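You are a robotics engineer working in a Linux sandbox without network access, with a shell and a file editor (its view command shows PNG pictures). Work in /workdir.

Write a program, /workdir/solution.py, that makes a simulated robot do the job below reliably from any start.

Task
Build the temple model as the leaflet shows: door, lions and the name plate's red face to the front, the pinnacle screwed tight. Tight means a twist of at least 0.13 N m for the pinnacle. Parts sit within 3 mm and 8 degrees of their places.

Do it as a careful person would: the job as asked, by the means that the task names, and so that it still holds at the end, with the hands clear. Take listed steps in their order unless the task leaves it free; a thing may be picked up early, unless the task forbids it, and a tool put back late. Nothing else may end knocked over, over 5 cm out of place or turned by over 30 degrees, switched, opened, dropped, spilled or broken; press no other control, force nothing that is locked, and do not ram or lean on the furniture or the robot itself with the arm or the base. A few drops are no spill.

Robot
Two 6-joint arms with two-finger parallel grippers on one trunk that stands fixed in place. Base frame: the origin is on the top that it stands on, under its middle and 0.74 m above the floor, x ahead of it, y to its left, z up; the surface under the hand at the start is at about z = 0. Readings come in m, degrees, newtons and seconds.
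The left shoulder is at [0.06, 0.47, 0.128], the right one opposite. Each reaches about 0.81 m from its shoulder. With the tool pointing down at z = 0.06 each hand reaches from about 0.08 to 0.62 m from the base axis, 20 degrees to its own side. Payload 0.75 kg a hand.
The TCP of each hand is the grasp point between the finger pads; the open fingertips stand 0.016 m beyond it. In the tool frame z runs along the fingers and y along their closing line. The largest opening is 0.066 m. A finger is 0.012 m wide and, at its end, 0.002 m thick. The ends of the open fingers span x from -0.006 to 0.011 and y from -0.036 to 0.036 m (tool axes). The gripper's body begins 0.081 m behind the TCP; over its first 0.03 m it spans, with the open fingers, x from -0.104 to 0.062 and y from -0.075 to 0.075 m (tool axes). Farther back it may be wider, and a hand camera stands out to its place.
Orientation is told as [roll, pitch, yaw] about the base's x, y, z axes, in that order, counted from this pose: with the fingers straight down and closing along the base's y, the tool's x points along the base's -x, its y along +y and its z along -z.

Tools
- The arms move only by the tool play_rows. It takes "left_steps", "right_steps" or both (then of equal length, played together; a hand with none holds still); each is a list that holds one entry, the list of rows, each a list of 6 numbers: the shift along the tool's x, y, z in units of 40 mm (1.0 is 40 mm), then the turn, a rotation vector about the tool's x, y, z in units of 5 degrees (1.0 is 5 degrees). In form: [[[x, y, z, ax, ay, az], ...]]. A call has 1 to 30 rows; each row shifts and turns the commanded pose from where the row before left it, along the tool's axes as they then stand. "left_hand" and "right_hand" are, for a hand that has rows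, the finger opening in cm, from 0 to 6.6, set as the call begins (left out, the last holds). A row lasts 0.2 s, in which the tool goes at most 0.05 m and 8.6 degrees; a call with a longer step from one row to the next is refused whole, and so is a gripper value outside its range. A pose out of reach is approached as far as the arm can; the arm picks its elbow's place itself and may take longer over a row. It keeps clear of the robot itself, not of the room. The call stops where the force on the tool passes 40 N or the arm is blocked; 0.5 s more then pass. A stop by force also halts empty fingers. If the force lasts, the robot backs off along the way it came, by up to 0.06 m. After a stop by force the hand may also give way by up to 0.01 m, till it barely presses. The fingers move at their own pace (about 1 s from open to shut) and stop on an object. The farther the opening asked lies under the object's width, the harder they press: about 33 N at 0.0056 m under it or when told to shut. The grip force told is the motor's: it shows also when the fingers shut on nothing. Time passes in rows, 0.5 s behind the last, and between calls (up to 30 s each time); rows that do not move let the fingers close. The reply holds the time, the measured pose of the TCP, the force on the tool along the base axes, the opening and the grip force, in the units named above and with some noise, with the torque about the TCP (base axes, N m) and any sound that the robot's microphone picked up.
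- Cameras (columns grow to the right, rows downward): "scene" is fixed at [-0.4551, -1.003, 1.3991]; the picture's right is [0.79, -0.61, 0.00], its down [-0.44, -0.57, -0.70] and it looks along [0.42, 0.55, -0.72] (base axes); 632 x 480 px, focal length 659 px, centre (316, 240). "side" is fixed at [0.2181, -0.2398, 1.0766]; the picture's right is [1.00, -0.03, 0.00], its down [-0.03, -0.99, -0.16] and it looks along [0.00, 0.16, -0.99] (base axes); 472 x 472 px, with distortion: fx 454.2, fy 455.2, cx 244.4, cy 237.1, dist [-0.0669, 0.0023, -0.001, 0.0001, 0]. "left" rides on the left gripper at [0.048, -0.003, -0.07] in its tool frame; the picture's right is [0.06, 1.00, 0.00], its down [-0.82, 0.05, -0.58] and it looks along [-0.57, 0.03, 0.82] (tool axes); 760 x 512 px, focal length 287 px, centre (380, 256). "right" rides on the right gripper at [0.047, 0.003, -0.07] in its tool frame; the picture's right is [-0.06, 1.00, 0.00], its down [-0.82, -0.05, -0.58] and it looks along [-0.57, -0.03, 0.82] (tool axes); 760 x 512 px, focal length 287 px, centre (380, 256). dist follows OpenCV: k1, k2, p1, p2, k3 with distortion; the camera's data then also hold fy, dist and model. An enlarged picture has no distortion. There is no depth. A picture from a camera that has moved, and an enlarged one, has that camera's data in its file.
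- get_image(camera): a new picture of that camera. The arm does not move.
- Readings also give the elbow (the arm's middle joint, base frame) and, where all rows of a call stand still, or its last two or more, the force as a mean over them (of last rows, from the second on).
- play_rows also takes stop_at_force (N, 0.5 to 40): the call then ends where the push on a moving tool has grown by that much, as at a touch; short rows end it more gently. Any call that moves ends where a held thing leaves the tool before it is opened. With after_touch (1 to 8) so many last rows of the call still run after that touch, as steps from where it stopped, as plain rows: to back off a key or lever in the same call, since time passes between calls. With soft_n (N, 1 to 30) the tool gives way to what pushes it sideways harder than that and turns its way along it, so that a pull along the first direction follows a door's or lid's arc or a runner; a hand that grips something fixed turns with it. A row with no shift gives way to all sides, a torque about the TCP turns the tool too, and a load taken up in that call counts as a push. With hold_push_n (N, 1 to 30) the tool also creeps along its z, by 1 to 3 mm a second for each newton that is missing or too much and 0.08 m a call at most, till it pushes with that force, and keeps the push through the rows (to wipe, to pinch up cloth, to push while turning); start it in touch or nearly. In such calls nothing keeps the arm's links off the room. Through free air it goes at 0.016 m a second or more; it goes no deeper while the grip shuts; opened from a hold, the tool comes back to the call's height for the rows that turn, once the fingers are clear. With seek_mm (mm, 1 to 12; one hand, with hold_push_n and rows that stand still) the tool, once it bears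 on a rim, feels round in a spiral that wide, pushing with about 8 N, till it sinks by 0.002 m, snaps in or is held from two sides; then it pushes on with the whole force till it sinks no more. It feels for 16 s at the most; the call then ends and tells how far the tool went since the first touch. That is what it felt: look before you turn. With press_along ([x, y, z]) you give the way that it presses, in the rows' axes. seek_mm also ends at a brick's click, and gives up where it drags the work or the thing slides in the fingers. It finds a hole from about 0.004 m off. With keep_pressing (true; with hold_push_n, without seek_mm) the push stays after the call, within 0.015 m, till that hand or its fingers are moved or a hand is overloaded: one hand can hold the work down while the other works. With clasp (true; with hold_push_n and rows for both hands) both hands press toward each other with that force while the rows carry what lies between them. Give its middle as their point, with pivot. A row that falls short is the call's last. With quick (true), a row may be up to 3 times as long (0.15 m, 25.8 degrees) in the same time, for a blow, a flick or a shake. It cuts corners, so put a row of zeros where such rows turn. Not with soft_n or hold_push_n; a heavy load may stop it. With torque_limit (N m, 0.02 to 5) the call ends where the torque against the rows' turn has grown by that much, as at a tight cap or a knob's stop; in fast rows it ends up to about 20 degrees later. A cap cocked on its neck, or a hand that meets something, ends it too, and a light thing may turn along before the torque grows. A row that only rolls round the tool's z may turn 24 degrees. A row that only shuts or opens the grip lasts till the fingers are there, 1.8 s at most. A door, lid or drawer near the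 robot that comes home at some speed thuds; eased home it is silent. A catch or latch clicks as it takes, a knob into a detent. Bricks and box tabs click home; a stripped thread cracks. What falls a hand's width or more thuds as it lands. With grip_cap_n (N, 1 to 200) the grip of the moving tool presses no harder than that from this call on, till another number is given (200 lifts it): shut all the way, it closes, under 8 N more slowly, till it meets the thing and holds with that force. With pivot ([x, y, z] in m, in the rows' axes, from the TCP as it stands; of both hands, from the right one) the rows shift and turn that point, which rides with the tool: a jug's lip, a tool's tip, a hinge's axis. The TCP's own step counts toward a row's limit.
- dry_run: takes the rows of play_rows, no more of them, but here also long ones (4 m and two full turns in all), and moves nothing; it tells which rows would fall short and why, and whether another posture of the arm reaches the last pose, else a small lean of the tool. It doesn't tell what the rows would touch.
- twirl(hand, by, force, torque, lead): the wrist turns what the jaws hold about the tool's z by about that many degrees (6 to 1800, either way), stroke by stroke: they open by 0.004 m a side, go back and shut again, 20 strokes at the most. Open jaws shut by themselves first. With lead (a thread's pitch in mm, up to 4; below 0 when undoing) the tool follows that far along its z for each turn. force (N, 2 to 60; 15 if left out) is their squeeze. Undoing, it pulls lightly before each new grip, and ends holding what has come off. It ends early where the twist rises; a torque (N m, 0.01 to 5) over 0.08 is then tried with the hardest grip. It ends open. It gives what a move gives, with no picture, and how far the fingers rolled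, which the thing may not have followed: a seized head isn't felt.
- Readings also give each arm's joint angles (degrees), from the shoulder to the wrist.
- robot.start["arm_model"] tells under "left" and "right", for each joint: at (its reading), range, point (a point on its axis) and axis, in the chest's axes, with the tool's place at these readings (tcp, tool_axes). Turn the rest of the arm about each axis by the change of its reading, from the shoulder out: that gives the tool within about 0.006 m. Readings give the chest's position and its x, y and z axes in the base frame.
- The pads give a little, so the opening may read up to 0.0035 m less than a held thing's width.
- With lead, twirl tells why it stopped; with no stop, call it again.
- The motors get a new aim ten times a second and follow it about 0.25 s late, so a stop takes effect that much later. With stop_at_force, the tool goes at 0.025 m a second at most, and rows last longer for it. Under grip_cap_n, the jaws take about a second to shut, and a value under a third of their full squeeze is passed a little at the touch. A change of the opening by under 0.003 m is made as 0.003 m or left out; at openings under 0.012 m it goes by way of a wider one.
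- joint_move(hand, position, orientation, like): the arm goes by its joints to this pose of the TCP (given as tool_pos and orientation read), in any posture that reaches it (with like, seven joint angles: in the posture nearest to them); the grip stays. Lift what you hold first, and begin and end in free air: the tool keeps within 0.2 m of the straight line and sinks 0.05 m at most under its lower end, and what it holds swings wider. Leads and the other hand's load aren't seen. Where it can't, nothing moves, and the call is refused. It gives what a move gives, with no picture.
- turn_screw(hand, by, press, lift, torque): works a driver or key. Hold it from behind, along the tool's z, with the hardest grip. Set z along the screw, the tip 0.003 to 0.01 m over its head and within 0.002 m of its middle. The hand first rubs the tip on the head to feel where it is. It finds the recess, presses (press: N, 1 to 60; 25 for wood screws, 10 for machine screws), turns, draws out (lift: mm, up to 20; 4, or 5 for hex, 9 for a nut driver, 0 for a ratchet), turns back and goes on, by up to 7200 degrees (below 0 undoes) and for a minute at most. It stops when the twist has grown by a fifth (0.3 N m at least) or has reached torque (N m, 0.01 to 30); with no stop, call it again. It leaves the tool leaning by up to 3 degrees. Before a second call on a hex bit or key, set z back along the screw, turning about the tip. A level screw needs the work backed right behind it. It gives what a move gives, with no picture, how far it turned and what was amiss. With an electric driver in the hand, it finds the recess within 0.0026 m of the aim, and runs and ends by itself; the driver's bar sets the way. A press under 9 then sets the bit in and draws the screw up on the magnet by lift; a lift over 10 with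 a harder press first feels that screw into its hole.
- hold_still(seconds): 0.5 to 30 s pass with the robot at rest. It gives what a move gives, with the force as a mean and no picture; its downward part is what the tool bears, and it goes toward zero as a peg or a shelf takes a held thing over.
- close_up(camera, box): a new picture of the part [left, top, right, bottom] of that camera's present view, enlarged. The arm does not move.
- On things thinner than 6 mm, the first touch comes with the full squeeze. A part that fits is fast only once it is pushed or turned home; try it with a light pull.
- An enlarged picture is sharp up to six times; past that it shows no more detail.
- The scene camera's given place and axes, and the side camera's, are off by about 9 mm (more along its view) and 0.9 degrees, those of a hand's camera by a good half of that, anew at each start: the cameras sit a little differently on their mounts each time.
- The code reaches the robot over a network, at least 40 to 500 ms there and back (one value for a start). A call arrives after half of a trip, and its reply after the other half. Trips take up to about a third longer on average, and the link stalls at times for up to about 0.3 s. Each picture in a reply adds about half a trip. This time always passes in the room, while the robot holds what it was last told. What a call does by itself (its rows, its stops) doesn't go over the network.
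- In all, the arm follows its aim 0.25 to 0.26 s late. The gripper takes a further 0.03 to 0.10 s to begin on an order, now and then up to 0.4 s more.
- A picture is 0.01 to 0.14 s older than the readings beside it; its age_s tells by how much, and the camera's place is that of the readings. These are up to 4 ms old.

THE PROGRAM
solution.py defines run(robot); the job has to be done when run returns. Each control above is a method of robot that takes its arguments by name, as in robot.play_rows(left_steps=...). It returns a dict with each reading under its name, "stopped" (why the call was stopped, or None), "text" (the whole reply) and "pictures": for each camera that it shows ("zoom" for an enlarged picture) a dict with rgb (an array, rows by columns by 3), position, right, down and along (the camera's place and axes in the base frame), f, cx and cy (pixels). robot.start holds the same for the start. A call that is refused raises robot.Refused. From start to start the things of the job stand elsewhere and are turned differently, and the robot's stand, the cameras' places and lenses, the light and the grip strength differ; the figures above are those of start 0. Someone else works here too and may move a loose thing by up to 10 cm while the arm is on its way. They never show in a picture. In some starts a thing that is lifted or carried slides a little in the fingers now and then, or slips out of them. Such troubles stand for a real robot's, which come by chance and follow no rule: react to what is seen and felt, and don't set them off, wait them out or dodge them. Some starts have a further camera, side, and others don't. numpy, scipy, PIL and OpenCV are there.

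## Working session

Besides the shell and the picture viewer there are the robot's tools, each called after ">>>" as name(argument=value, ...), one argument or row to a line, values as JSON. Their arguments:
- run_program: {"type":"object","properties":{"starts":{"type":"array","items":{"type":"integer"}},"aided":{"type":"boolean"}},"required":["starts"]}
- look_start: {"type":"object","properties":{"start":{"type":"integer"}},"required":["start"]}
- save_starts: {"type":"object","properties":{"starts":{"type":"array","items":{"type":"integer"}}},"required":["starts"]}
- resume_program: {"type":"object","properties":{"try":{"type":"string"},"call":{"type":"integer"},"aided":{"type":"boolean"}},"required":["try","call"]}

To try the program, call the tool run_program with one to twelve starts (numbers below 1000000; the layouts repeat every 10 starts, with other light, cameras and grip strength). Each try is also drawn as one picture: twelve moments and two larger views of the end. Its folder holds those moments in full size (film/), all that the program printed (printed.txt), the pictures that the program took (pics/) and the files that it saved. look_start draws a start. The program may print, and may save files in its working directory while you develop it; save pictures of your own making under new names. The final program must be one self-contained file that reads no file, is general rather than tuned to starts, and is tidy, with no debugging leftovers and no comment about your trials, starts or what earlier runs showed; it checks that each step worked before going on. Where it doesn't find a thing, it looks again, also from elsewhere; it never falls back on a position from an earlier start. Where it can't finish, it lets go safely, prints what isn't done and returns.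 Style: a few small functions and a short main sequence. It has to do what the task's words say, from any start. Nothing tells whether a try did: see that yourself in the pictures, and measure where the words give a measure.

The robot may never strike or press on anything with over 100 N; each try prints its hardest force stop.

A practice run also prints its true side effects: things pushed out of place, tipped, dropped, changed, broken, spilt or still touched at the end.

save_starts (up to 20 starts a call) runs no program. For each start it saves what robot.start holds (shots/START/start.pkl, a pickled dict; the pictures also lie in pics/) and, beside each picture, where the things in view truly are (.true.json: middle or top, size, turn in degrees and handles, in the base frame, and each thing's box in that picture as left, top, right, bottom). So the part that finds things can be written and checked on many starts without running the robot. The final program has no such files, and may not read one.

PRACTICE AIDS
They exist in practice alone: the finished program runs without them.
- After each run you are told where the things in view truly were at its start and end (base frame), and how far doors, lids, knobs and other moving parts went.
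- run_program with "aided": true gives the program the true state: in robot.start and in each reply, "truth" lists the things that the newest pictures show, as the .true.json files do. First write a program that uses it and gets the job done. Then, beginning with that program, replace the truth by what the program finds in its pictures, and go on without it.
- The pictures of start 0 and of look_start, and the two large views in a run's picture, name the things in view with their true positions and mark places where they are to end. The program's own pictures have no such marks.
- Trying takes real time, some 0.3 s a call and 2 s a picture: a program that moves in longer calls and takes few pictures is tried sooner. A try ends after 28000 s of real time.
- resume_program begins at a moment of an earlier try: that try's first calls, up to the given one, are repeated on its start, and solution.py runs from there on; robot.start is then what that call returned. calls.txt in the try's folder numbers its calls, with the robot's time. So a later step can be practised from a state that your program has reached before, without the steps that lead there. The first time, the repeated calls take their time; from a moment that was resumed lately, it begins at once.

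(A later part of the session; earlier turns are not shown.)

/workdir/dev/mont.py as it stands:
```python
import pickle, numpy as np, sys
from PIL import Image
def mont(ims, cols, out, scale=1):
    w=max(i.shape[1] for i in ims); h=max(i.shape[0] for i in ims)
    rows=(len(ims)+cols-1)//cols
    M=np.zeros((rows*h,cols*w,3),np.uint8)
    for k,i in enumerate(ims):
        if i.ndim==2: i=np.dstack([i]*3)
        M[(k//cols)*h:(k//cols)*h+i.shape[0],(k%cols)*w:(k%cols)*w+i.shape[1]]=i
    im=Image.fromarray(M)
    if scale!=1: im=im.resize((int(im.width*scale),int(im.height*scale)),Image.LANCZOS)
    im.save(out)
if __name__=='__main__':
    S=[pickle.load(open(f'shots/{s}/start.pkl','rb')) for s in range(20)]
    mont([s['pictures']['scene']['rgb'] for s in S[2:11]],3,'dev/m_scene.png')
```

>>> run_program(
  starts=[1],
  aided=true,
)

```text
start 1: the program ran to its end; ended at 5 s after 20 calls; force stops 0; side effects: none; picture: runs/004_start1/film.png
truly, at the start (base frame, m): stair middle [0.326, 0.087, 0.025], turned -86.0 degrees; guardian lion middle [0.151, 0.063, 0.025], turned -149.0 degrees; guardian lion middle [0.256, 0.079, 0.025], turned -114.0 degrees; little stupa middle [0.479, 0.178, 0.025], turned -60.0 degrees; little stupa middle [0.491, 0.004, 0.025], turned -11.0 degrees; name plate middle [0.396, 0.136, 0.02], turned -107.0 degrees; ground storey middle [0.144, -0.125, 0.041], turned -5.0 degrees; large roof middle [0.254, -0.353, 0.015], turned 176.0 degrees; middle storey middle [0.403, 0.26, 0.03], turned 112.0 degrees; middle roof middle [0.391, -0.355, 0.013], turned -88.0 degrees; top storey middle [0.413, 0.048, 0.032], turned -62.0 degrees; small roof middle [0.553, -0.526, 0.013], turned 123.0 degrees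; lotus ring middle [0.354, -0.47, 0.004], turned 103.0 degrees; pinnacle middle [0.303, -0.506, 0.009], turned 116.0 degrees; temple base middle [0.328, -0.15, 0.033], turned -90.0 degrees; leaflet middle [0.619, -0.23, 0.133], turned -90.0 degrees
truly, at the end (base frame, m): stair middle [0.326, 0.087, 0.025], turned -86.0 degrees; guardian lion middle [0.151, 0.063, 0.025], turned -149.0 degrees; guardian lion middle [0.256, 0.079, 0.025], turned -114.0 degrees; little stupa middle [0.479, 0.178, 0.025], turned -60.0 degrees; little stupa middle [0.491, 0.004, 0.025], turned -11.0 degrees; name plate middle [0.396, 0.136, 0.02], turned -107.0 degrees; ground storey middle [0.144, -0.125, 0.041], turned -5.0 degrees; large roof middle [0.254, -0.353, 0.015], turned 176.0 degrees; middle storey middle [0.403, 0.26, 0.03], turned 112.0 degrees; middle roof middle [0.391, -0.355, 0.013], turned -88.0 degrees; top storey middle [0.413, 0.048, 0.032], turned -62.0 degrees; small roof middle [0.553, -0.526, 0.013], turned 123.0 degrees; lotus ring middle [0.354, -0.47, 0.004], turned 103.0 degrees; pinnacle middle [0.303, -0.506, 0.009], turned 116.0 degrees; temple base middle [0.328, -0.15, 0.033], turned -90.0 degrees; leaflet middle [0.619, -0.23, 0.133], turned -90.0 degrees
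{'name': 'stair', 'centre': [0.326, 0.087, 0.025], 'size': [0.026, 0.047, 0.049], 'yaw': -86.0, 'tilt': 0, 'foot_top_z': [0.0, 0.049]}
{'name': 'guardian lion', 'centre': [0.151, 0.063, 0.025], 'size': [0.022, 0.022, 0.05], 'yaw': -149.0, 'tilt': 0, 'foot_top_z': [0.0, 0.05]}
{'name': 'guardian lion', 'centre': [0.256, 0.079, 0.025], 'size': [0.022, 0.022, 0.05], 'yaw': -114.0, 'tilt': 0, 'foot_top_z': [0.0, 0.05]}
{'name': 'little stupa', 'centre': [0.479, 0.178, 0.025], 'size': [0.022, 0.022, 0.05], 'yaw': -60.0, 'tilt': 0, 'foot_top_z': [0.0, 0.05]}
{'name': 'little stupa', 'centre': [0.491, 0.004, 0.025], 'size': [0.022, 0.022, 0.05], 'yaw': -11.0, 'tilt': 0, 'foot_top_z': [0.0, 0.05]}
{'name': 'name plate', 'centre': [0.396, 0.136, 0.02], 'size': [0.08, 0.003, 0.03], 'yaw': -107.0, 'tilt': 0, 'foot_top_z': [0.005, 0.035]}
{'name': 'ground storey', 'centre': [0.144, -0.125, 0.041], 'size': [0.054, 0.054, 0.082], 'yaw': -5.0, 'tilt': 0, 'foot_top_z': [0.0, 0.082]}
{'name': 'large roof', 'centre': [0.254, -0.353, 0.015], 'size': [0.125, 0.125, 0.029], 'yaw': 176.0, 'tilt': 0, 'foot_top_z': [0.0, 0.029]}
{'name': 'middle storey', 'centre': [0.403, 0.26, 0.03], 'size': [0.042, 0.042, 0.059], 'yaw': 112.0, 'tilt': 0, 'foot_top_z': [0.0, 0.059]}
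{'name': 'middle roof', 'centre': [0.391, -0.355, 0.013], 'size': [0.1, 0.1, 0.026], 'yaw': -88.0, 'tilt': 0, 'foot_top_z': [0.0, 0.026]}
{'name': 'top storey', 'centre': [0.413, 0.048, 0.032], 'size': [0.032, 0.032, 0.064], 'yaw': -62.0, 'tilt': 0, 'foot_top_z': [0.0, 0.064]}
{'name': 'small roof', 'centre': [0.553, -0.526, 0.013], 'size': [0.076, 0.076, 0.025], 'yaw': 123.0, 'tilt': 0, 'foot_top_z': [0.0, 0.025]}
{'name': 'lotus ring', 'centre': [0.354, -0.47, 0.004], 'size': [0.025, 0.024, 0.008], 'yaw': 103.0, 'tilt': 0, 'foot_top_z': [0.0, 0.008]}
{'name': 'pinnacle', 'centre': [0.303, -0.506, 0.009], 'size': [0.024, 0.024, 0.04], 'yaw': 116.0, 'tilt': 107, 'foot_top_z': [-0.009, 0.026]}
{'name': 'temple base', 'centre': [0.328, -0.15, 0.033], 'size': [0.216, 0.233, 0.065], 'yaw': -90.0, 'tilt': 0, 'foot_top_z': [0.0, 0.065]}
{'name': 'leaflet', 'centre': [0.619, -0.23, 0.133], 'size': [0.42, 0.193, 0.265], 'yaw': -90.0, 'tilt': 0, 'foot_top_z': [0.0, 0.265]}
```

```bash
cd /workdir; python3 -c "
import sys; sys.path.insert(0,'dev')
from mont import *
L=lambda i: np.array(Image.open(f'runs/004_start1/pics/{i:03d}_zoom.png').convert('RGB'))
mont([L(i) for i in (1,3,5,2,4,6)],3,'dev/m.png',1.3)
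mont([L(i)[40:440,116:516] for i in range(7,21)],5,'dev/m2.png')"
```

```text
(no output)
```

View /workdir/dev/m.png

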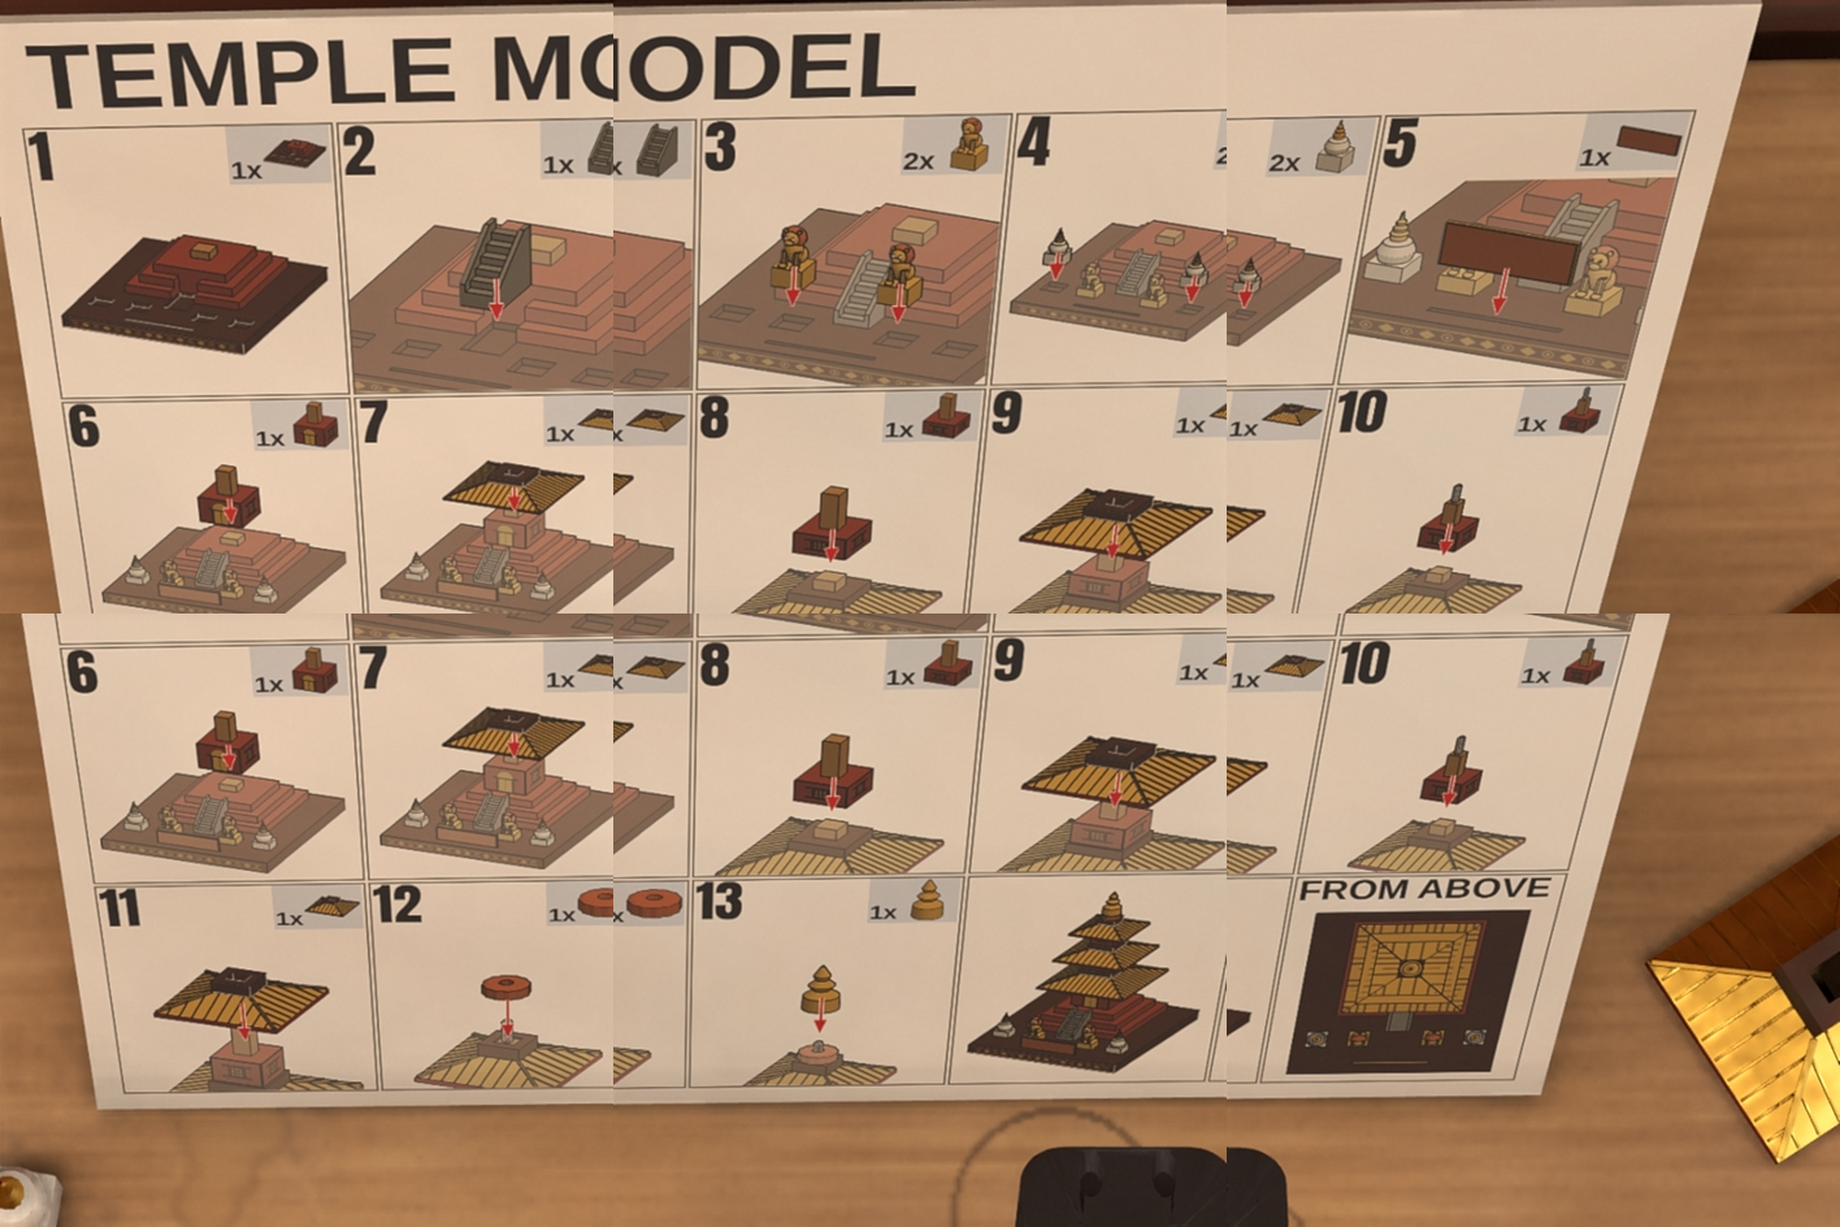

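View /workdir/dev/m2.png

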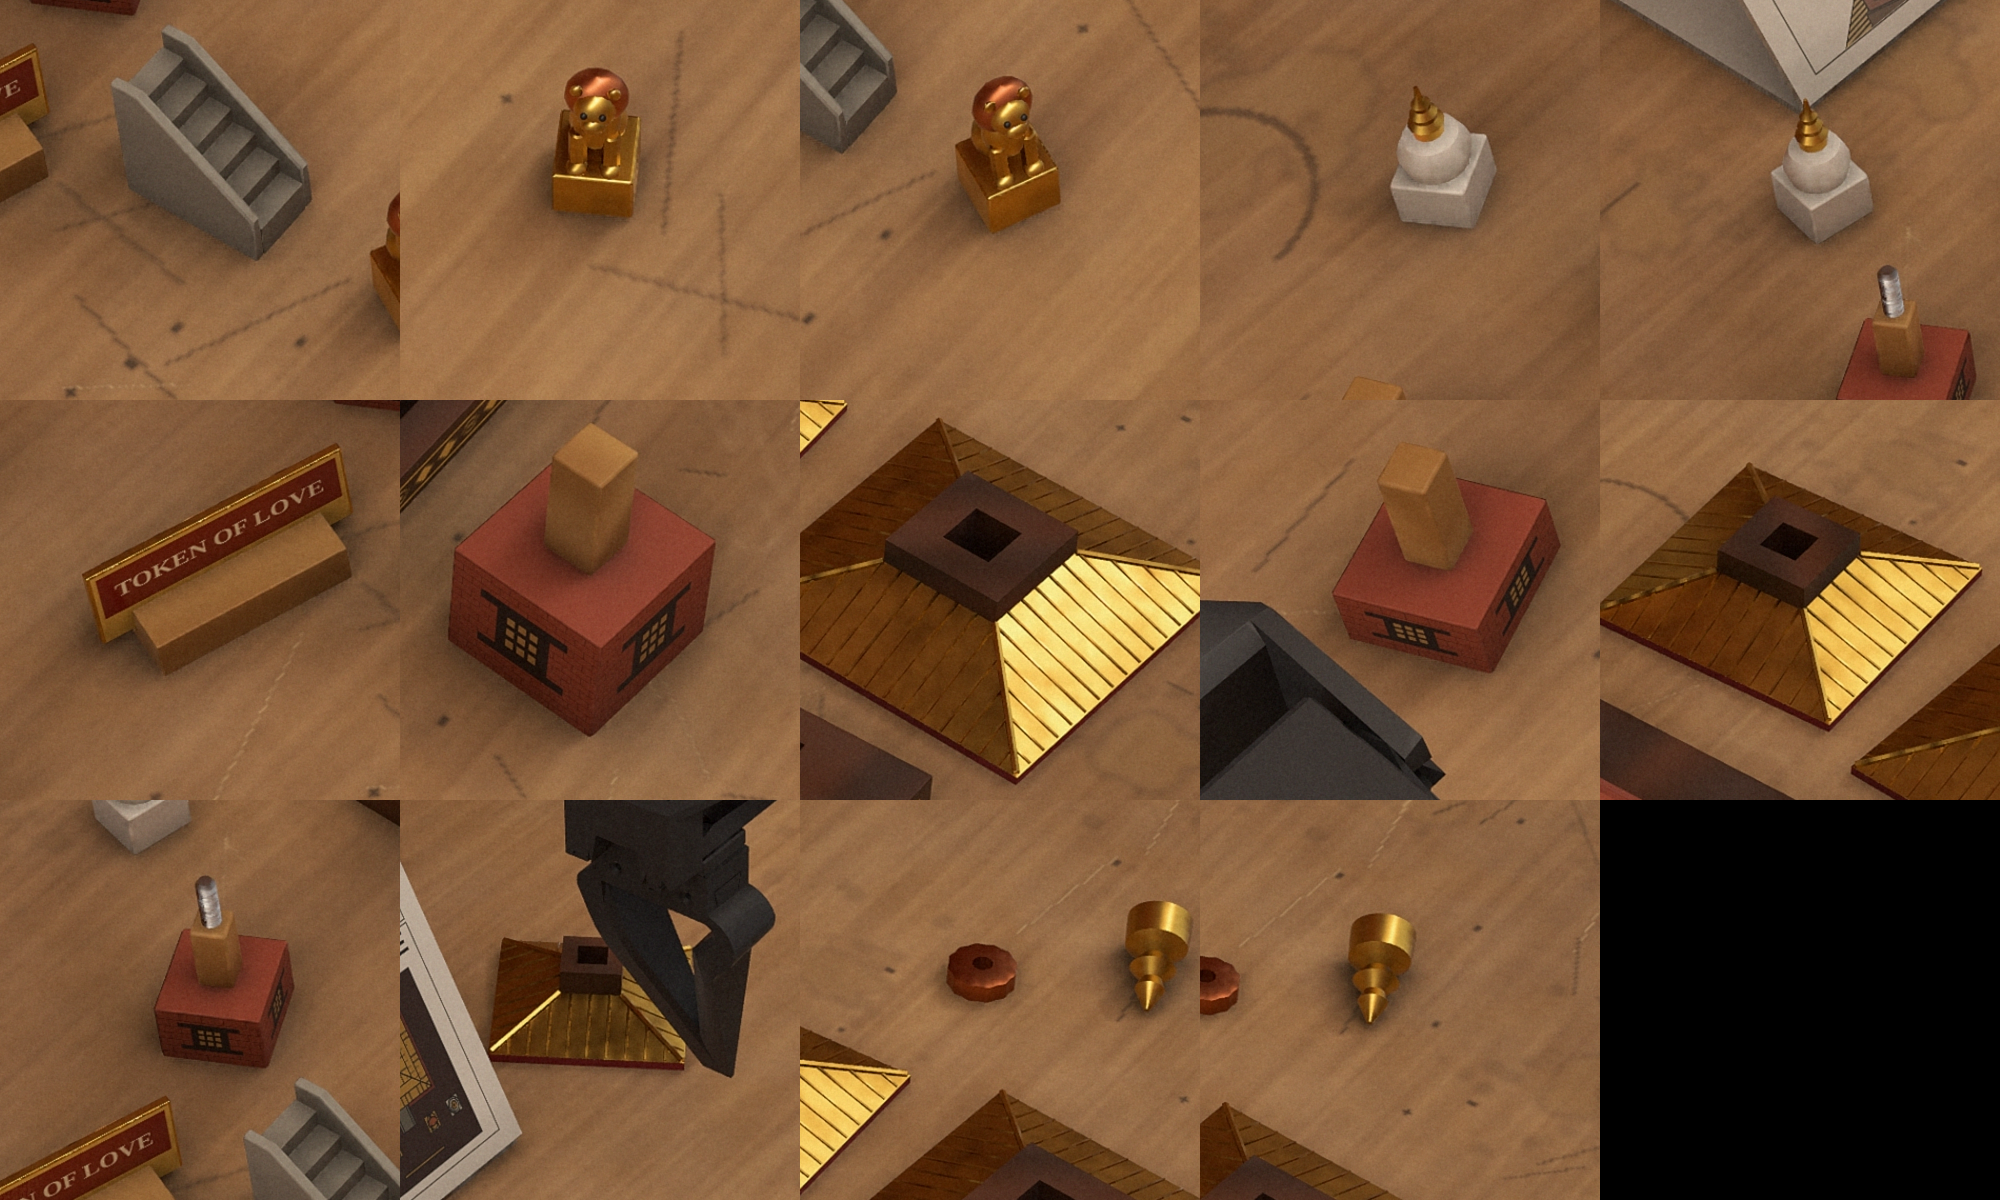

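```bash
cd /workdir; cat > solution.py <<'E'
import numpy as np, time, pickle, os
def show(tag,r,h='left'):
    print(tag, r['t'], r[h+'_tool_pos'], r[h+'_orientation'], r[h+'_joint angles'], r[h+'_wrist_force'], list(r.get('pictures',{})), r['stopped'])
def run(robot):
    print(os.getcwd())
    t0=time.time()
    r=robot.play_rows(left_steps=[[[0]*6]])
    print(r['text']); print(r.keys()); print(time.time()-t0)
    show('0',r)
    for k in range(3):
        t0=time.time()
        r=robot.play_rows(left_steps=[[[0]*6]]); show('z',r); print(time.time()-t0)
    for ax in (0,1,2):
      for sg in (1,-1):
        for k in range(6):
            row=[0]*6; row[ax]=sg*0.025
            r=robot.play_rows(left_steps=[[row]]); show(f'ax{ax} {sg}',r)
    t0=time.time()
    r=robot.hold_still(seconds=2); show('hold',r); print(time.time()-t0); print(r['text'])
    r=robot.hold_still(seconds=10); show('hold',r)
    r=robot.dry_run(left_steps=[[[0,0,-10,0,0,0]]]); print(r)
    t0=time.time()
    r=robot.joint_move(hand='left',position=[0.3,0.3,0.3],orientation=[0,0,0]); show('jm',r); print(r['text']); print(time.time()-t0)
    t0=time.time()
    r=robot.get_image(camera='left'); print(r['text'], r.keys()); print(time.time()-t0)
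    t0=time.time()
    r=robot.close_up(camera='left',box=[280,100,480,235]); print(r['text'], r.keys()); print(time.time()-t0)
E
```

```text
(no output)
```

>>> run_program(
  starts=[1],
)

```text
start 1: the program ran to its end; ended at 51 s after 46 calls; force stops 0; side effects: none; picture: runs/005_start1/film.png
truly, at the start (base frame, m): stair middle [0.326, 0.087, 0.025], turned -86.0 degrees; guardian lion middle [0.151, 0.063, 0.025], turned -149.0 degrees; guardian lion middle [0.256, 0.079, 0.025], turned -114.0 degrees; little stupa middle [0.479, 0.178, 0.025], turned -60.0 degrees; little stupa middle [0.491, 0.004, 0.025], turned -11.0 degrees; name plate middle [0.396, 0.136, 0.02], turned -107.0 degrees; ground storey middle [0.144, -0.125, 0.041], turned -5.0 degrees; large roof middle [0.254, -0.353, 0.015], turned 176.0 degrees; middle storey middle [0.403, 0.26, 0.03], turned 112.0 degrees; middle roof middle [0.391, -0.355, 0.013], turned -88.0 degrees; top storey middle [0.413, 0.048, 0.032], turned -62.0 degrees; small roof middle [0.553, -0.526, 0.013], turned 123.0 degrees; lotus ring middle [0.354, -0.47, 0.004], turned 103.0 degrees; pinnacle middle [0.303, -0.506, 0.009], turned 116.0 degrees; temple base middle [0.328, -0.15, 0.033], turned -90.0 degrees; leaflet middle [0.619, -0.23, 0.133], turned -90.0 degrees
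truly, at the end (base frame, m): stair middle [0.326, 0.087, 0.025], turned -86.0 degrees; guardian lion middle [0.151, 0.063, 0.025], turned -149.0 degrees; guardian lion middle [0.256, 0.079, 0.025], turned -114.0 degrees; little stupa middle [0.479, 0.178, 0.025], turned -60.0 degrees; little stupa middle [0.491, 0.004, 0.025], turned -11.0 degrees; name plate middle [0.396, 0.136, 0.02], turned -107.0 degrees; ground storey middle [0.144, -0.125, 0.041], turned -5.0 degrees; large roof middle [0.254, -0.353, 0.015], turned 176.0 degrees; middle storey middle [0.403, 0.26, 0.03], turned 112.0 degrees; middle roof middle [0.391, -0.355, 0.013], turned -88.0 degrees; top storey middle [0.413, 0.048, 0.032], turned -62.0 degrees; small roof middle [0.553, -0.526, 0.013], turned 123.0 degrees; lotus ring middle [0.354, -0.47, 0.004], turned 103.0 degrees; pinnacle middle [0.303, -0.506, 0.009], turned 116.0 degrees; temple base middle [0.328, -0.15, 0.033], turned -90.0 degrees; slotted block middle [0.396, 0.136, 0.007], turned -107.0 degrees
4, -0.2, 95.5, -0.4] [-5.4, -0.1, -5.3] [] None
hold 38.2 [0.3949, 0.4705, 0.2554] [0.2, 1.0, -0.4] [0.0, -3.8, 0.0, 89.2, -0.2, 95.6, -0.4] [-6.0, 0.3, -5.5] [] None
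1.0560636520385742
t: 38.2
left_tool_pos: [0.3949, 0.4705, 0.2554]
left_orientation: [0.2, 1.0, -0.4]
left_wrist_force: [-6.0, 0.3, -5.5]
left_mean force: [-6.42, 0.16, -5.47]
left_torque: [0.02, -0.23, -0.04]
left_width: 0.066
left_grasp_force: 0.0
left_joint angles: [0.0, -3.8, 0.0, 89.2, -0.2, 95.6, -0.4]
left_elbow: [0.1001, 0.4701, 0.4311]
right_tool_pos: [0.3107, -0.2794, 0.2624]
right_orientation: [-0.5, 0.6, 0.1]
right_wrist_force: [0.8, 0.1, -0.2]
right_mean force: [0.45, 0.44, 0.25]
right_torque: [-0.02, 0.01, 0.01]
right_width: 0.066
right_grasp_force: 0.1
right_joint angles: [37.3, -7.6, 0.0, 92.1, 0.0, 96.4, 37.1]
right_elbow: [0.0749, -0.458, 0.4329]
chest position: [-0.0, -0.0002, 0.128]
chest axes: [[1.0, 0.0, 0.0], [0.0, 1.0, 0.0], [0.0, 0.0, 1.0]]
hold 48.9 [0.3956, 0.4703, 0.2562] [0.2, 0.9, -0.4] [0.1, -3.7, 0.0, 89.0, -0.2, 95.7, -0.4] [-3.0, 0.4, -2.1] [] None
{'stopped': None, 'text': 'left hand would fall short: row 1 (row 1: joint 5 at its end (1 is at the shoulder); short by 0.266 m and 0.0 degrees; no clear posture reaches the last pose from here)', 'left hand would fall short': 'row 1 (row 1: joint 5 at its end (1 is at the shoulder); short by 0.266 m and 0.0 degrees; no clear posture reaches the last pose from here)', 'pictures': {}}
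jm 50.6 [0.3027, 0.2989, 0.2907] [1.0, 1.3, 0.1] [35.2, -9.7, 0.0, 88.8, 0.0, 102.6, 35.2] [3.2, -2.0, -1.6] [] None
t: 50.6
left_tool_pos: [0.3027, 0.2989, 0.2907]
left_orientation: [1.0, 1.3, 0.1]
left_wrist_force: [3.2, -2.0, -1.6]
left_torque: [-0.2, -0.19, -0.01]
left_width: 0.066
left_grasp_force: 0.0
left_joint angles: [35.2, -9.7, 0.0, 88.8, 0.0, 102.6, 35.2]
left_elbow: [0.067, 0.4651, 0.434]
right_tool_pos: [0.3107, -0.2794, 0.2625]
right_orientation: [-0.5, 0.6, 0.1]
right_wrist_force: [1.0, 0.4, 0.4]
right_torque: [-0.01, -0.05, 0.01]
right_width: 0.066
right_grasp_force: 0.1
right_joint angles: [37.3, -7.6, 0.0, 92.1, 0.0, 96.4, 37.1]
right_elbow: [0.0749, -0.458, 0.4329]
chest position: [-0.0, -0.0002, 0.128]
chest axes: [[1.0, 0.0, 0.0], [0.0, 1.0, 0.0], [0.0, 0.0, 1.0]]
0.6822304725646973
taken dict_keys(['stopped', 'text', 'taken', 'pictures'])
0.5956270694732666
3.79 times; it has an f, cx and cy of its own dict_keys(['stopped', 'text', '3.79 times; it has an f, cx and cy of its own', 'pictures'])
0.6276285648345947
```

```bash
cd /workdir; cat runs/005_start1/printed.txt; ls runs/005_start1/pics | wc -l;  ls runs/005_start1/pics | head -20
```

```text
/workdir/runs/005_start1
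t: 0.8
left_tool_pos: [0.396, 0.4699, 0.257]
left_orientation: [0.2, 0.8, -0.3]
left_wrist_force: [-1.9, 0.2, -0.7]
left_mean force: [-1.67, -0.15, -1.39]
left_torque: [0.07, -0.26, -0.02]
left_width: 0.066
left_grasp_force: 0.1
left_joint angles: [0.2, -3.8, 0.0, 88.9, -0.2, 95.6, -0.2]
left_elbow: [0.1, 0.47, 0.431]
right_tool_pos: [0.311, -0.2791, 0.2625]
right_orientation: [-0.5, 0.6, 0.1]
right_wrist_force: [1.2, 1.9, 2.1]
right_mean force: [1.91, 1.32, 1.29]
right_torque: [-0.07, 0.04, 0.01]
right_width: 0.066
right_grasp_force: 0.0
right_joint angles: [37.3, -7.5, 0.0, 92.0, 0.0, 96.4, 37.1]
right_elbow: [0.076, -0.4578, 0.4329]
left joints allow a turn about the tool's z of: [170.0, -170.0]
chest position: [-0.0, -0.0002, 0.128]
chest axes: [[1.0, 0.0, 0.0], [0.0, 1.0, 0.0], [0.0, 0.0, 1.0]]
dict_keys(['stopped', 'text', 't', 'left_tool_pos', 'left_orientation', 'left_wrist_force', 'left_mean force', 'left_torque', 'left_width', 'left_grasp_force', 'left_joint angles', 'left_elbow', 'right_tool_pos', 'right_orientation', 'right_wrist_force', 'right_mean force', 'right_torque', 'right_width', 'right_grasp_force', 'right_joint angles', 'right_elbow', "left joints allow a turn about the tool's z of", 'chest position', 'chest axes', 'pictures'])
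0.39153027534484863
0 0.8 [0.396, 0.4699, 0.257] [0.2, 0.8, -0.3] [0.2, -3.8, 0.0, 88.9, -0.2, 95.6, -0.2] [-1.9, 0.2, -0.7] [] None
z 1.7 [0.396, 0.4699, 0.257] [0.2, 0.8, -0.3] [0.2, -3.8, 0.0, 88.9, -0.2, 95.6, -0.2] [-1.8, -0.6, -1.2] [] None
0.3614671230316162
z 2.6 [0.396, 0.4699, 0.257] [0.2, 0.8, -0.3] [0.2, -3.8, 0.0, 88.9, -0.2, 95.7, -0.2] [-1.2, 0.4, -1.5] [] None
0.3935983180999756
z 3.5 [0.396, 0.4699, 0.2571] [0.2, 0.8, -0.3] [0.2, -3.8, 0.0, 88.9, -0.2, 95.7, -0.2] [-1.8, 0.1, -0.9] [] None
0.3785367012023926
ax0 1 4.4 [0.396, 0.4699, 0.2571] [0.2, 0.8, -0.3] [0.2, -3.8, 0.0, 88.9, -0.2, 95.7, -0.2] [-1.5, -0.6, -1.7] [] None
ax0 1 5.4 [0.396, 0.4699, 0.257] [0.2, 0.8, -0.3] [0.2, -3.8, 0.0, 88.9, -0.2, 95.7, -0.2] [5.9, 0.2, 2.7] [] None
ax0 1 6.3 [0.3954, 0.4699, 0.2563] [0.2, 0.9, -0.3] [0.2, -3.8, 0.0, 89.0, -0.2, 95.7, -0.2] [6.9, -1.6, 3.3] [] None
ax0 1 7.1 [0.395, 0.4699, 0.2558] [0.2, 1.0, -0.3] [0.2, -3.8, 0.0, 89.1, -0.2, 95.7, -0.2] [8.4, 0.4, 3.3] [] None
ax0 1 8.0 [0.394, 0.4697, 0.2542] [0.2, 1.4, -0.3] [0.2, -3.8, 0.0, 89.5, -0.2, 95.7, -0.2] [10.8, -0.6, 3.1] [] None
ax0 1 8.9 [0.3931, 0.4699, 0.2543] [0.2, 1.4, -0.3] [0.2, -4.0, 0.0, 89.7, -0.2, 95.7, -0.2] [11.6, 0.7, 3.5] [] None
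ax0 -1 9.8 [0.393, 0.4699, 0.2543] [0.2, 1.4, -0.3] [0.2, -4.0, 0.0, 89.7, -0.2, 95.7, -0.2] [4.8, -0.9, 0.1] [] None
ax0 -1 10.7 [0.393, 0.4699, 0.2544] [0.2, 1.4, -0.3] [0.2, -4.0, 0.0, 89.7, -0.2, 95.7, -0.2] [0.1, 0.0, -3.6] [] None
ax0 -1 11.6 [0.393, 0.4699, 0.2545] [0.2, 1.3, -0.3] [0.2, -4.0, 0.0, 89.7, -0.2, 95.7, -0.2] [-1.2, 0.1, -2.2] [] None
ax0 -1 12.4 [0.393, 0.4699, 0.2546] [0.2, 1.3, -0.3] [0.2, -4.0, 0.0, 89.7, -0.2, 95.7, -0.2] [-4.4, -0.3, -3.2] [] None
ax0 -1 13.3 [0.3932, 0.4699, 0.2552] [0.2, 1.2, -0.3] [0.2, -4.0, 0.0, 89.5, -0.2, 95.7, -0.2] [-6.1, 0.2, -4.4] [] None
ax0 -1 14.3 [0.3943, 0.4696, 0.2567] [0.2, 0.9, -0.3] [0.2, -4.0, 0.0, 89.2, -0.2, 95.7, -0.2] [-9.0, 0.2, -6.9] [] None
ax1 1 15.2 [0.3945, 0.4697, 0.2566] [0.2, 0.9, -0.3] [0.2, -3.9, 0.0, 89.2, -0.2, 95.7, -0.2] [-9.0, -1.1, -5.8] [] None
ax1 1 16.1 [0.3947, 0.4705, 0.2568] [0.2, 0.9, -0.4] [0.0, -3.9, 0.0, 89.2, -0.2, 95.7, -0.4] [-5.9, -0.4, -3.1] [] None
ax1 1 17.0 [0.3947, 0.4723, 0.2567] [0.2, 0.9, -0.3] [-0.3, -3.9, 0.0, 89.1, -0.2, 95.7, -0.7] [-4.4, 0.4, -3.1] [] None
ax1 1 17.9 [0.3947, 0.4728, 0.2568] [0.2, 0.9, -0.3] [-0.4, -3.9, 0.0, 89.1, -0.2, 95.7, -0.7] [-6.8, 0.2, -4.7] [] None
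ax1 1 18.7 [0.3948, 0.4736, 0.2569] [0.2, 0.9, -0.3] [-0.5, -3.9, 0.0, 89.1, -0.2, 95.7, -0.9] [-6.5, 0.3, -4.0] [] None
ax1 1 19.6 [0.3949, 0.4746, 0.2569] [0.2, 0.9, -0.3] [-0.7, -3.9, 0.0, 89.1, -0.2, 95.7, -1.0] [-6.5, -1.3, -3.8] [] None
ax1 -1 20.5 [0.3947, 0.4752, 0.2569] [0.2, 0.9, -0.3] [-0.8, -3.9, 0.0, 89.0, -0.2, 95.7, -1.1] [-6.2, -0.7, -3.7] [] None
ax1 -1 21.4 [0.3948, 0.4748, 0.257] [0.2, 0.8, -0.3] [-0.7, -3.9, 0.0, 89.0, -0.2, 95.8, -1.1] [-5.5, 0.8, -3.5] [] None
ax1 -1 22.3 [0.3951, 0.4747, 0.2569] [0.2, 0.8, -0.3] [-0.7, -3.9, 0.0, 89.0, -0.2, 95.8, -1.0] [-5.8, -0.7, -3.1] [] None
ax1 -1 23.1 [0.3951, 0.4726, 0.2572] [0.2, 0.8, -0.3] [-0.3, -3.9, 0.0, 89.0, -0.2, 95.8, -0.7] [-5.1, -0.2, -3.0] [] None
ax1 -1 24.0 [0.3952, 0.4722, 0.2572] [0.2, 0.8, -0.3] [-0.2, -3.9, 0.0, 89.0, -0.2, 95.8, -0.6] [-6.4, 1.0, -3.7] [] None
ax1 -1 24.9 [0.3952, 0.4719, 0.2574] [0.2, 0.8, -0.3] [-0.2, -3.8, 0.0, 88.9, -0.2, 95.8, -0.6] [-5.2, 0.8, -4.2] [] None
ax2 1 25.8 [0.3952, 0.4712, 0.2572] [0.2, 0.8, -0.3] [-0.1, -3.8, 0.0, 88.9, -0.2, 95.8, -0.5] [-2.2, 0.0, 0.3] [] None
ax2 1 26.7 [0.3955, 0.4708, 0.2572] [0.2, 0.8, -0.3] [0.0, -3.8, 0.0, 88.9, -0.2, 95.7, -0.4] [-0.9, 0.6, 2.8] [] None
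ax2 1 27.5 [0.3961, 0.4709, 0.2566] [0.2, 0.6, -0.3] [0.0, -3.8, 0.0, 89.0, -0.2, 95.5, -0.4] [2.9, 0.2, 4.5] [] None
ax2 1 28.4 [0.3964, 0.4709, 0.2564] [0.2, 0.6, -0.3] [0.0, -3.8, 0.0, 89.1, -0.2, 95.4, -0.4] [1.3, 0.4, 4.3] [] None
ax2 1 29.3 [0.3961, 0.4705, 0.2548] [0.2, 0.7, -0.3] [0.0, -3.8, 0.0, 89.4, -0.2, 95.2, -0.4] [2.6, 0.5, 5.0] [] None
ax2 1 30.2 [0.3964, 0.4705, 0.2545] [0.2, 0.6, -0.3] [0.0, -3.8, 0.0, 89.4, -0.2, 95.0, -0.4] [2.4, 0.0, 4.5] [] None
ax2 -1 31.1 [0.3963, 0.4705, 0.2543] [0.2, 0.6, -0.3] [0.0, -3.8, 0.0, 89.5, -0.2, 95.0, -0.4] [1.4, 0.5, 4.9] [] None
ax2 -1 32.0 [0.3962, 0.4706, 0.2541] [0.2, 0.7, -0.3] [0.0, -3.8, 0.0, 89.5, -0.2, 95.0, -0.4] [-1.3, 0.4, -0.5] [] None
ax2 -1 32.8 [0.3959, 0.4705, 0.2541] [0.2, 0.8, -0.3] [0.0, -3.8, 0.0, 89.5, -0.2, 95.1, -0.4] [-3.5, 1.1, -3.4] [] None
ax2 -1 33.7 [0.3952, 0.4703, 0.254] [0.2, 1.0, -0.3] [0.0, -3.8, 0.0, 89.5, -0.2, 95.3, -0.4] [-5.5, 1.2, -5.0] [] None
ax2 -1 34.6 [0.3947, 0.4703, 0.2542] [0.2, 1.1, -0.3] [0.0, -3.8, 0.0, 89.4, -0.2, 95.5, -0.4] [-6.0, 0.4, -5.4] [] None
ax2 -1 35.5 [0.3948, 0.4703, 0.2544] [0.2, 1.1, -0.4] [0.0, -3.8, 0.0, 89.4, -0.2, 95.5, -0.4] [-5.4, -0.1, -5.3] [] None
hold 38.2 [0.3949, 0.4705, 0.2554] [0.2, 1.0, -0.4] [0.0, -3.8, 0.0, 89.2, -0.2, 95.6, -0.4] [-6.0, 0.3, -5.5] [] None
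1.0560636520385742
t: 38.2
left_tool_pos: [0.3949, 0.4705, 0.2554]
left_orientation: [0.2, 1.0, -0.4]
left_wrist_force: [-6.0, 0.3, -5.5]
left_mean force: [-6.42, 0.16, -5.47]
left_torque: [0.02, -0.23, -0.04]
left_width: 0.066
left_grasp_force: 0.0
left_joint angles: [0.0, -3.8, 0.0, 89.2, -0.2, 95.6, -0.4]
left_elbow: [0.1001, 0.4701, 0.4311]
right_tool_pos: [0.3107, -0.2794, 0.2624]
right_orientation: [-0.5, 0.6, 0.1]
right_wrist_force: [0.8, 0.1, -0.2]
right_mean force: [0.45, 0.44, 0.25]
right_torque: [-0.02, 0.01, 0.01]
right_width: 0.066
right_grasp_force: 0.1
right_joint angles: [37.3, -7.6, 0.0, 92.1, 0.0, 96.4, 37.1]
right_elbow: [0.0749, -0.458, 0.4329]
chest position: [-0.0, -0.0002, 0.128]
chest axes: [[1.0, 0.0, 0.0], [0.0, 1.0, 0.0], [0.0, 0.0, 1.0]]
hold 48.9 [0.3956, 0.4703, 0.2562] [0.2, 0.9, -0.4] [0.1, -3.7, 0.0, 89.0, -0.2, 95.7, -0.4] [-3.0, 0.4, -2.1] [] None
{'stopped': None, 'text': 'left hand would fall short: row 1 (row 1: joint 5 at its end (1 is at the shoulder); short by 0.266 m and 0.0 degrees; no clear posture reaches the last pose from here)', 'left hand would fall short': 'row 1 (row 1: joint 5 at its end (1 is at the shoulder); short by 0.266 m and 0.0 degrees; no clear posture reaches the last pose from here)', 'pictures': {}}
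jm 50.6 [0.3027, 0.2989, 0.2907] [1.0, 1.3, 0.1] [35.2, -9.7, 0.0, 88.8, 0.0, 102.6, 35.2] [3.2, -2.0, -1.6] [] None
t: 50.6
left_tool_pos: [0.3027, 0.2989, 0.2907]
left_orientation: [1.0, 1.3, 0.1]
left_wrist_force: [3.2, -2.0, -1.6]
left_torque: [-0.2, -0.19, -0.01]
left_width: 0.066
left_grasp_force: 0.0
left_joint angles: [35.2, -9.7, 0.0, 88.8, 0.0, 102.6, 35.2]
left_elbow: [0.067, 0.4651, 0.434]
right_tool_pos: [0.3107, -0.2794, 0.2625]
right_orientation: [-0.5, 0.6, 0.1]
right_wrist_force: [1.0, 0.4, 0.4]
right_torque: [-0.01, -0.05, 0.01]
right_width: 0.066
right_grasp_force: 0.1
right_joint angles: [37.3, -7.6, 0.0, 92.1, 0.0, 96.4, 37.1]
right_elbow: [0.0749, -0.458, 0.4329]
chest position: [-0.0, -0.0002, 0.128]
chest axes: [[1.0, 0.0, 0.0], [0.0, 1.0, 0.0], [0.0, 0.0, 1.0]]
0.6822304725646973
taken dict_keys(['stopped', 'text', 'taken', 'pictures'])
0.5956270694732666
3.79 times; it has an f, cx and cy of its own dict_keys(['stopped', 'text', '3.79 times; it has an f, cx and cy of its own', 'pictures'])
0.6276285648345947
12
000_left.json
000_left.png
000_right.json
000_right.png
000_scene.json
000_scene.png
000_side.json
000_side.png
053_left.json
053_left.png
054_zoom.json
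054_zoom.png
```

```bash
cd /workdir; cat > solution.py <<'E'
import numpy as np, time, pickle, os
LOG=[]
def run(robot):
    def rows(tag,R):
        r=robot.play_rows(left_steps=[[[float(x) for x in q] for q in R]]); LOG.append((tag,R,r)); return r
    r=robot.joint_move(hand='left',position=[0.28,0.0,0.2],orientation=[0,0,0]); LOG.append(('jm',None,r))
    for k in range(8):
        LOG.append(('hold',None,robot.hold_still(seconds=3)))
    # tangential (waist only) direction
    t=np.array([0.47,0.22,0]); t/=np.linalg.norm(t); tt=np.array([-t[0],t[1],0])
    rr=np.array([-0.22,-0.47,0]); rr/=np.linalg.norm(rr)
    for name,d in (('tan',tt),('rad',rr),('z',np.array([0,0,1.]))):
        for sg in (1,-1):
            for k in range(24):
                rows(f'{name}{sg}',[list(d*sg*0.33/40)+[0,0,0]])
    pickle.dump((robot.start['arm_model'],LOG),open('log.pkl','wb'))
E
cat > dev/a1.py <<'E'
import pickle,sys,numpy as np
import matplotlib
E
python3 dev/a1.py
```

```text
Traceback (most recent call last):
  File "/workdir/dev/a1.py", line 2, in <module>
    import matplotlib
ModuleNotFoundError: No module named 'matplotlib'
```

>>> run_program(
  starts=[1],
)

```text
start 1: the program ran to its end; ended at 160 s after 153 calls; force stops 0; side effects: none; picture: runs/006_start1/film.png
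truly, at the start (base frame, m): stair middle [0.326, 0.087, 0.025], turned -86.0 degrees; guardian lion middle [0.151, 0.063, 0.025], turned -149.0 degrees; guardian lion middle [0.256, 0.079, 0.025], turned -114.0 degrees; little stupa middle [0.479, 0.178, 0.025], turned -60.0 degrees; little stupa middle [0.491, 0.004, 0.025], turned -11.0 degrees; name plate middle [0.396, 0.136, 0.02], turned -107.0 degrees; ground storey middle [0.144, -0.125, 0.041], turned -5.0 degrees; large roof middle [0.254, -0.353, 0.015], turned 176.0 degrees; middle storey middle [0.403, 0.26, 0.03], turned 112.0 degrees; middle roof middle [0.391, -0.355, 0.013], turned -88.0 degrees; top storey middle [0.413, 0.048, 0.032], turned -62.0 degrees; small roof middle [0.553, -0.526, 0.013], turned 123.0 degrees; lotus ring middle [0.354, -0.47, 0.004], turned 103.0 degrees; pinnacle middle [0.303, -0.506, 0.009], turned 116.0 degrees; temple base middle [0.328, -0.15, 0.033], turned -90.0 degrees; leaflet middle [0.619, -0.23, 0.133], turned -90.0 degrees
truly, at the end (base frame, m): stair middle [0.326, 0.087, 0.025], turned -86.0 degrees; guardian lion middle [0.151, 0.063, 0.025], turned -149.0 degrees; guardian lion middle [0.256, 0.079, 0.025], turned -114.0 degrees; little stupa middle [0.479, 0.178, 0.025], turned -60.0 degrees; little stupa middle [0.491, 0.004, 0.025], turned -11.0 degrees; name plate middle [0.396, 0.136, 0.02], turned -107.0 degrees; ground storey middle [0.144, -0.125, 0.041], turned -5.0 degrees; large roof middle [0.254, -0.353, 0.015], turned 176.0 degrees; middle storey middle [0.403, 0.26, 0.03], turned 112.0 degrees; middle roof middle [0.391, -0.355, 0.013], turned -88.0 degrees; top storey middle [0.413, 0.048, 0.032], turned -62.0 degrees; small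 roof middle [0.553, -0.526, 0.013], turned 123.0 degrees; lotus ring middle [0.354, -0.47, 0.004], turned 103.0 degrees; pinnacle middle [0.303, -0.506, 0.009], turned 116.0 degrees; temple base middle [0.328, -0.15, 0.033], turned -90.0 degrees; slotted block middle [0.396, 0.136, 0.007], turned -107.0 degrees
```

```bash
cd /workdir; cat > dev/plot.py <<'E'
import numpy as np, cv2
COL=[(200,0,0),(0,140,0),(0,0,220),(200,120,0),(150,0,150),(0,150,150),(90,90,90),(0,0,0)]
def plot(series, W=900,H=260,title='',dots=True):
    im=np.full((H,W,3),255,np.uint8)
    S=[(np.arange(len(s)),np.asarray(s,float)) if not isinstance(s,tuple) else (np.asarray(s[0],float),np.asarray(s[1],float)) for s in series]
    x0=min(s[0].min() for s in S); x1=max(s[0].max() for s in S); y0=min(np.nanmin(s[1]) for s in S); y1=max(np.nanmax(s[1]) for s in S)
    if y1-y0<1e-9: y1=y0+1
    if x1-x0<1e-9: x1=x0+1
    fx=lambda x:(55+(x-x0)/(x1-x0)*(W-65)); fy=lambda y:(H-20-(y-y0)/(y1-y0)*(H-40))
    for lo,hi,isy in((y0,y1,1),(x0,x1,0)):
        st=10**np.floor(np.log10((hi-lo)/4)); st*= 5 if (hi-lo)/st>25 else 2 if (hi-lo)/st>10 else 1
        for v in np.arange(np.ceil(lo/st)*st,hi,st):
            if isy: cv2.line(im,(55,int(fy(v))),(W,int(fy(v))),(225,225,225)); cv2.putText(im,f'{v:.4g}',(2,int(fy(v))+4),0,0.38,(0,0,0))
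            else: cv2.line(im,(int(fx(v)),15),(int(fx(v)),H-20),(235,235,235)); cv2.putText(im,f'{v:.4g}',(int(fx(v))-8,H-5),0,0.38,(0,0,0))
    for k,(x,y) in enumerate(S):
        P=np.c_[fx(x),fy(y)]; P=P[np.isfinite(P).all(1)].astype(np.int32)
        if dots!='only': cv2.polylines(im,[P],False,COL[k%8],1,cv2.LINE_AA)
        if dots:
            for p in P: cv2.circle(im,tuple(int(a) for a in p),2,COL[k%8],-1)
    cv2.putText(im,title,(60,12),0,0.45,(0,0,0))
    return im
E
cat > dev/a1.py <<'E'
import pickle,sys,numpy as np
sys.path.insert(0,'dev')
from plot import *; from mont import mont
am,L=pickle.load(open('runs/006_start1/log.pkl','rb'))
for tag,R,r in L[:9]: print(tag,r['t'],r['left_tool_pos'],r['left_orientation'],r['left_joint angles'],r.get('left_mean force'))
t=np.array([0.47,0.22,0]); t/=np.linalg.norm(t); rr=np.array([0.22,-0.47,0]); rr/=np.linalg.norm(rr)
A=np.array([t,rr,[0,0,1]])
P=np.array([r['left_tool_pos'] for _,_,r in L[8:]]); P=(P-P[0])@A.T*1000
C=np.cumsum([[0,0,0]]+[np.array(R[0][:3])*40*[-1,1,-1] for _,R,r in L[9:]],0)@A.T
Q=np.array([r['left_joint angles'] for _,_,r in L[8:]]); Q-=Q[0]
F=np.array([r['left_wrist_force'] for _,_,r in L[8:]])@A.T
mont([plot([P[:,0],P[:,1],P[:,2],C[:,0],C[:,1],C[:,2]],1400,400,'pos'),plot(list(Q.T),1400,400,'q'),plot(list(F.T),1400,400,'F')],1,'dev/m.png')
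E
python3 dev/a1.py
```

```text
jm 2.1 [0.2784, 0.0002, 0.1929] [1.1, 0.5, -0.4] [65.1, 37.0, 0.0, 41.3, 0.0, 102.9, 64.6] None
hold 5.8 [0.2789, 0.0001, 0.1927] [1.0, 0.5, -0.3] [65.0, 37.1, 0.0, 41.2, 0.0, 102.9, 64.7] [-6.55, 13.93, -4.94]
hold 9.5 [0.2791, 0.0003, 0.1926] [1.0, 0.5, -0.3] [65.0, 37.1, 0.0, 41.1, 0.0, 102.9, 64.7] [-5.35, 11.11, -3.66]
hold 13.2 [0.2793, 0.0002, 0.1924] [1.1, 0.5, -0.3] [65.0, 37.2, 0.0, 41.1, 0.0, 102.9, 64.7] [-4.37, 9.15, -2.73]
hold 16.8 [0.2794, 0.0001, 0.1922] [1.1, 0.5, -0.2] [65.0, 37.2, 0.0, 41.0, 0.0, 102.9, 64.7] [-3.67, 7.64, -2.1]
hold 20.5 [0.2794, -0.0002, 0.1919] [1.1, 0.5, -0.2] [65.0, 37.3, 0.0, 41.0, 0.0, 102.9, 64.7] [-3.09, 6.26, -1.67]
hold 24.2 [0.2794, -0.0002, 0.1917] [1.1, 0.5, -0.2] [65.0, 37.3, 0.0, 41.0, 0.0, 102.9, 64.7] [-2.42, 5.25, -1.29]
hold 27.9 [0.2795, -0.0002, 0.1915] [1.1, 0.5, -0.2] [65.0, 37.3, 0.0, 41.0, 0.0, 102.9, 64.7] [-2.24, 4.35, -0.89]
hold 31.6 [0.2795, -0.0001, 0.1913] [1.2, 0.5, -0.2] [65.0, 37.4, 0.0, 41.0, 0.0, 103.0, 64.7] [-1.82, 3.79, -0.86]
```

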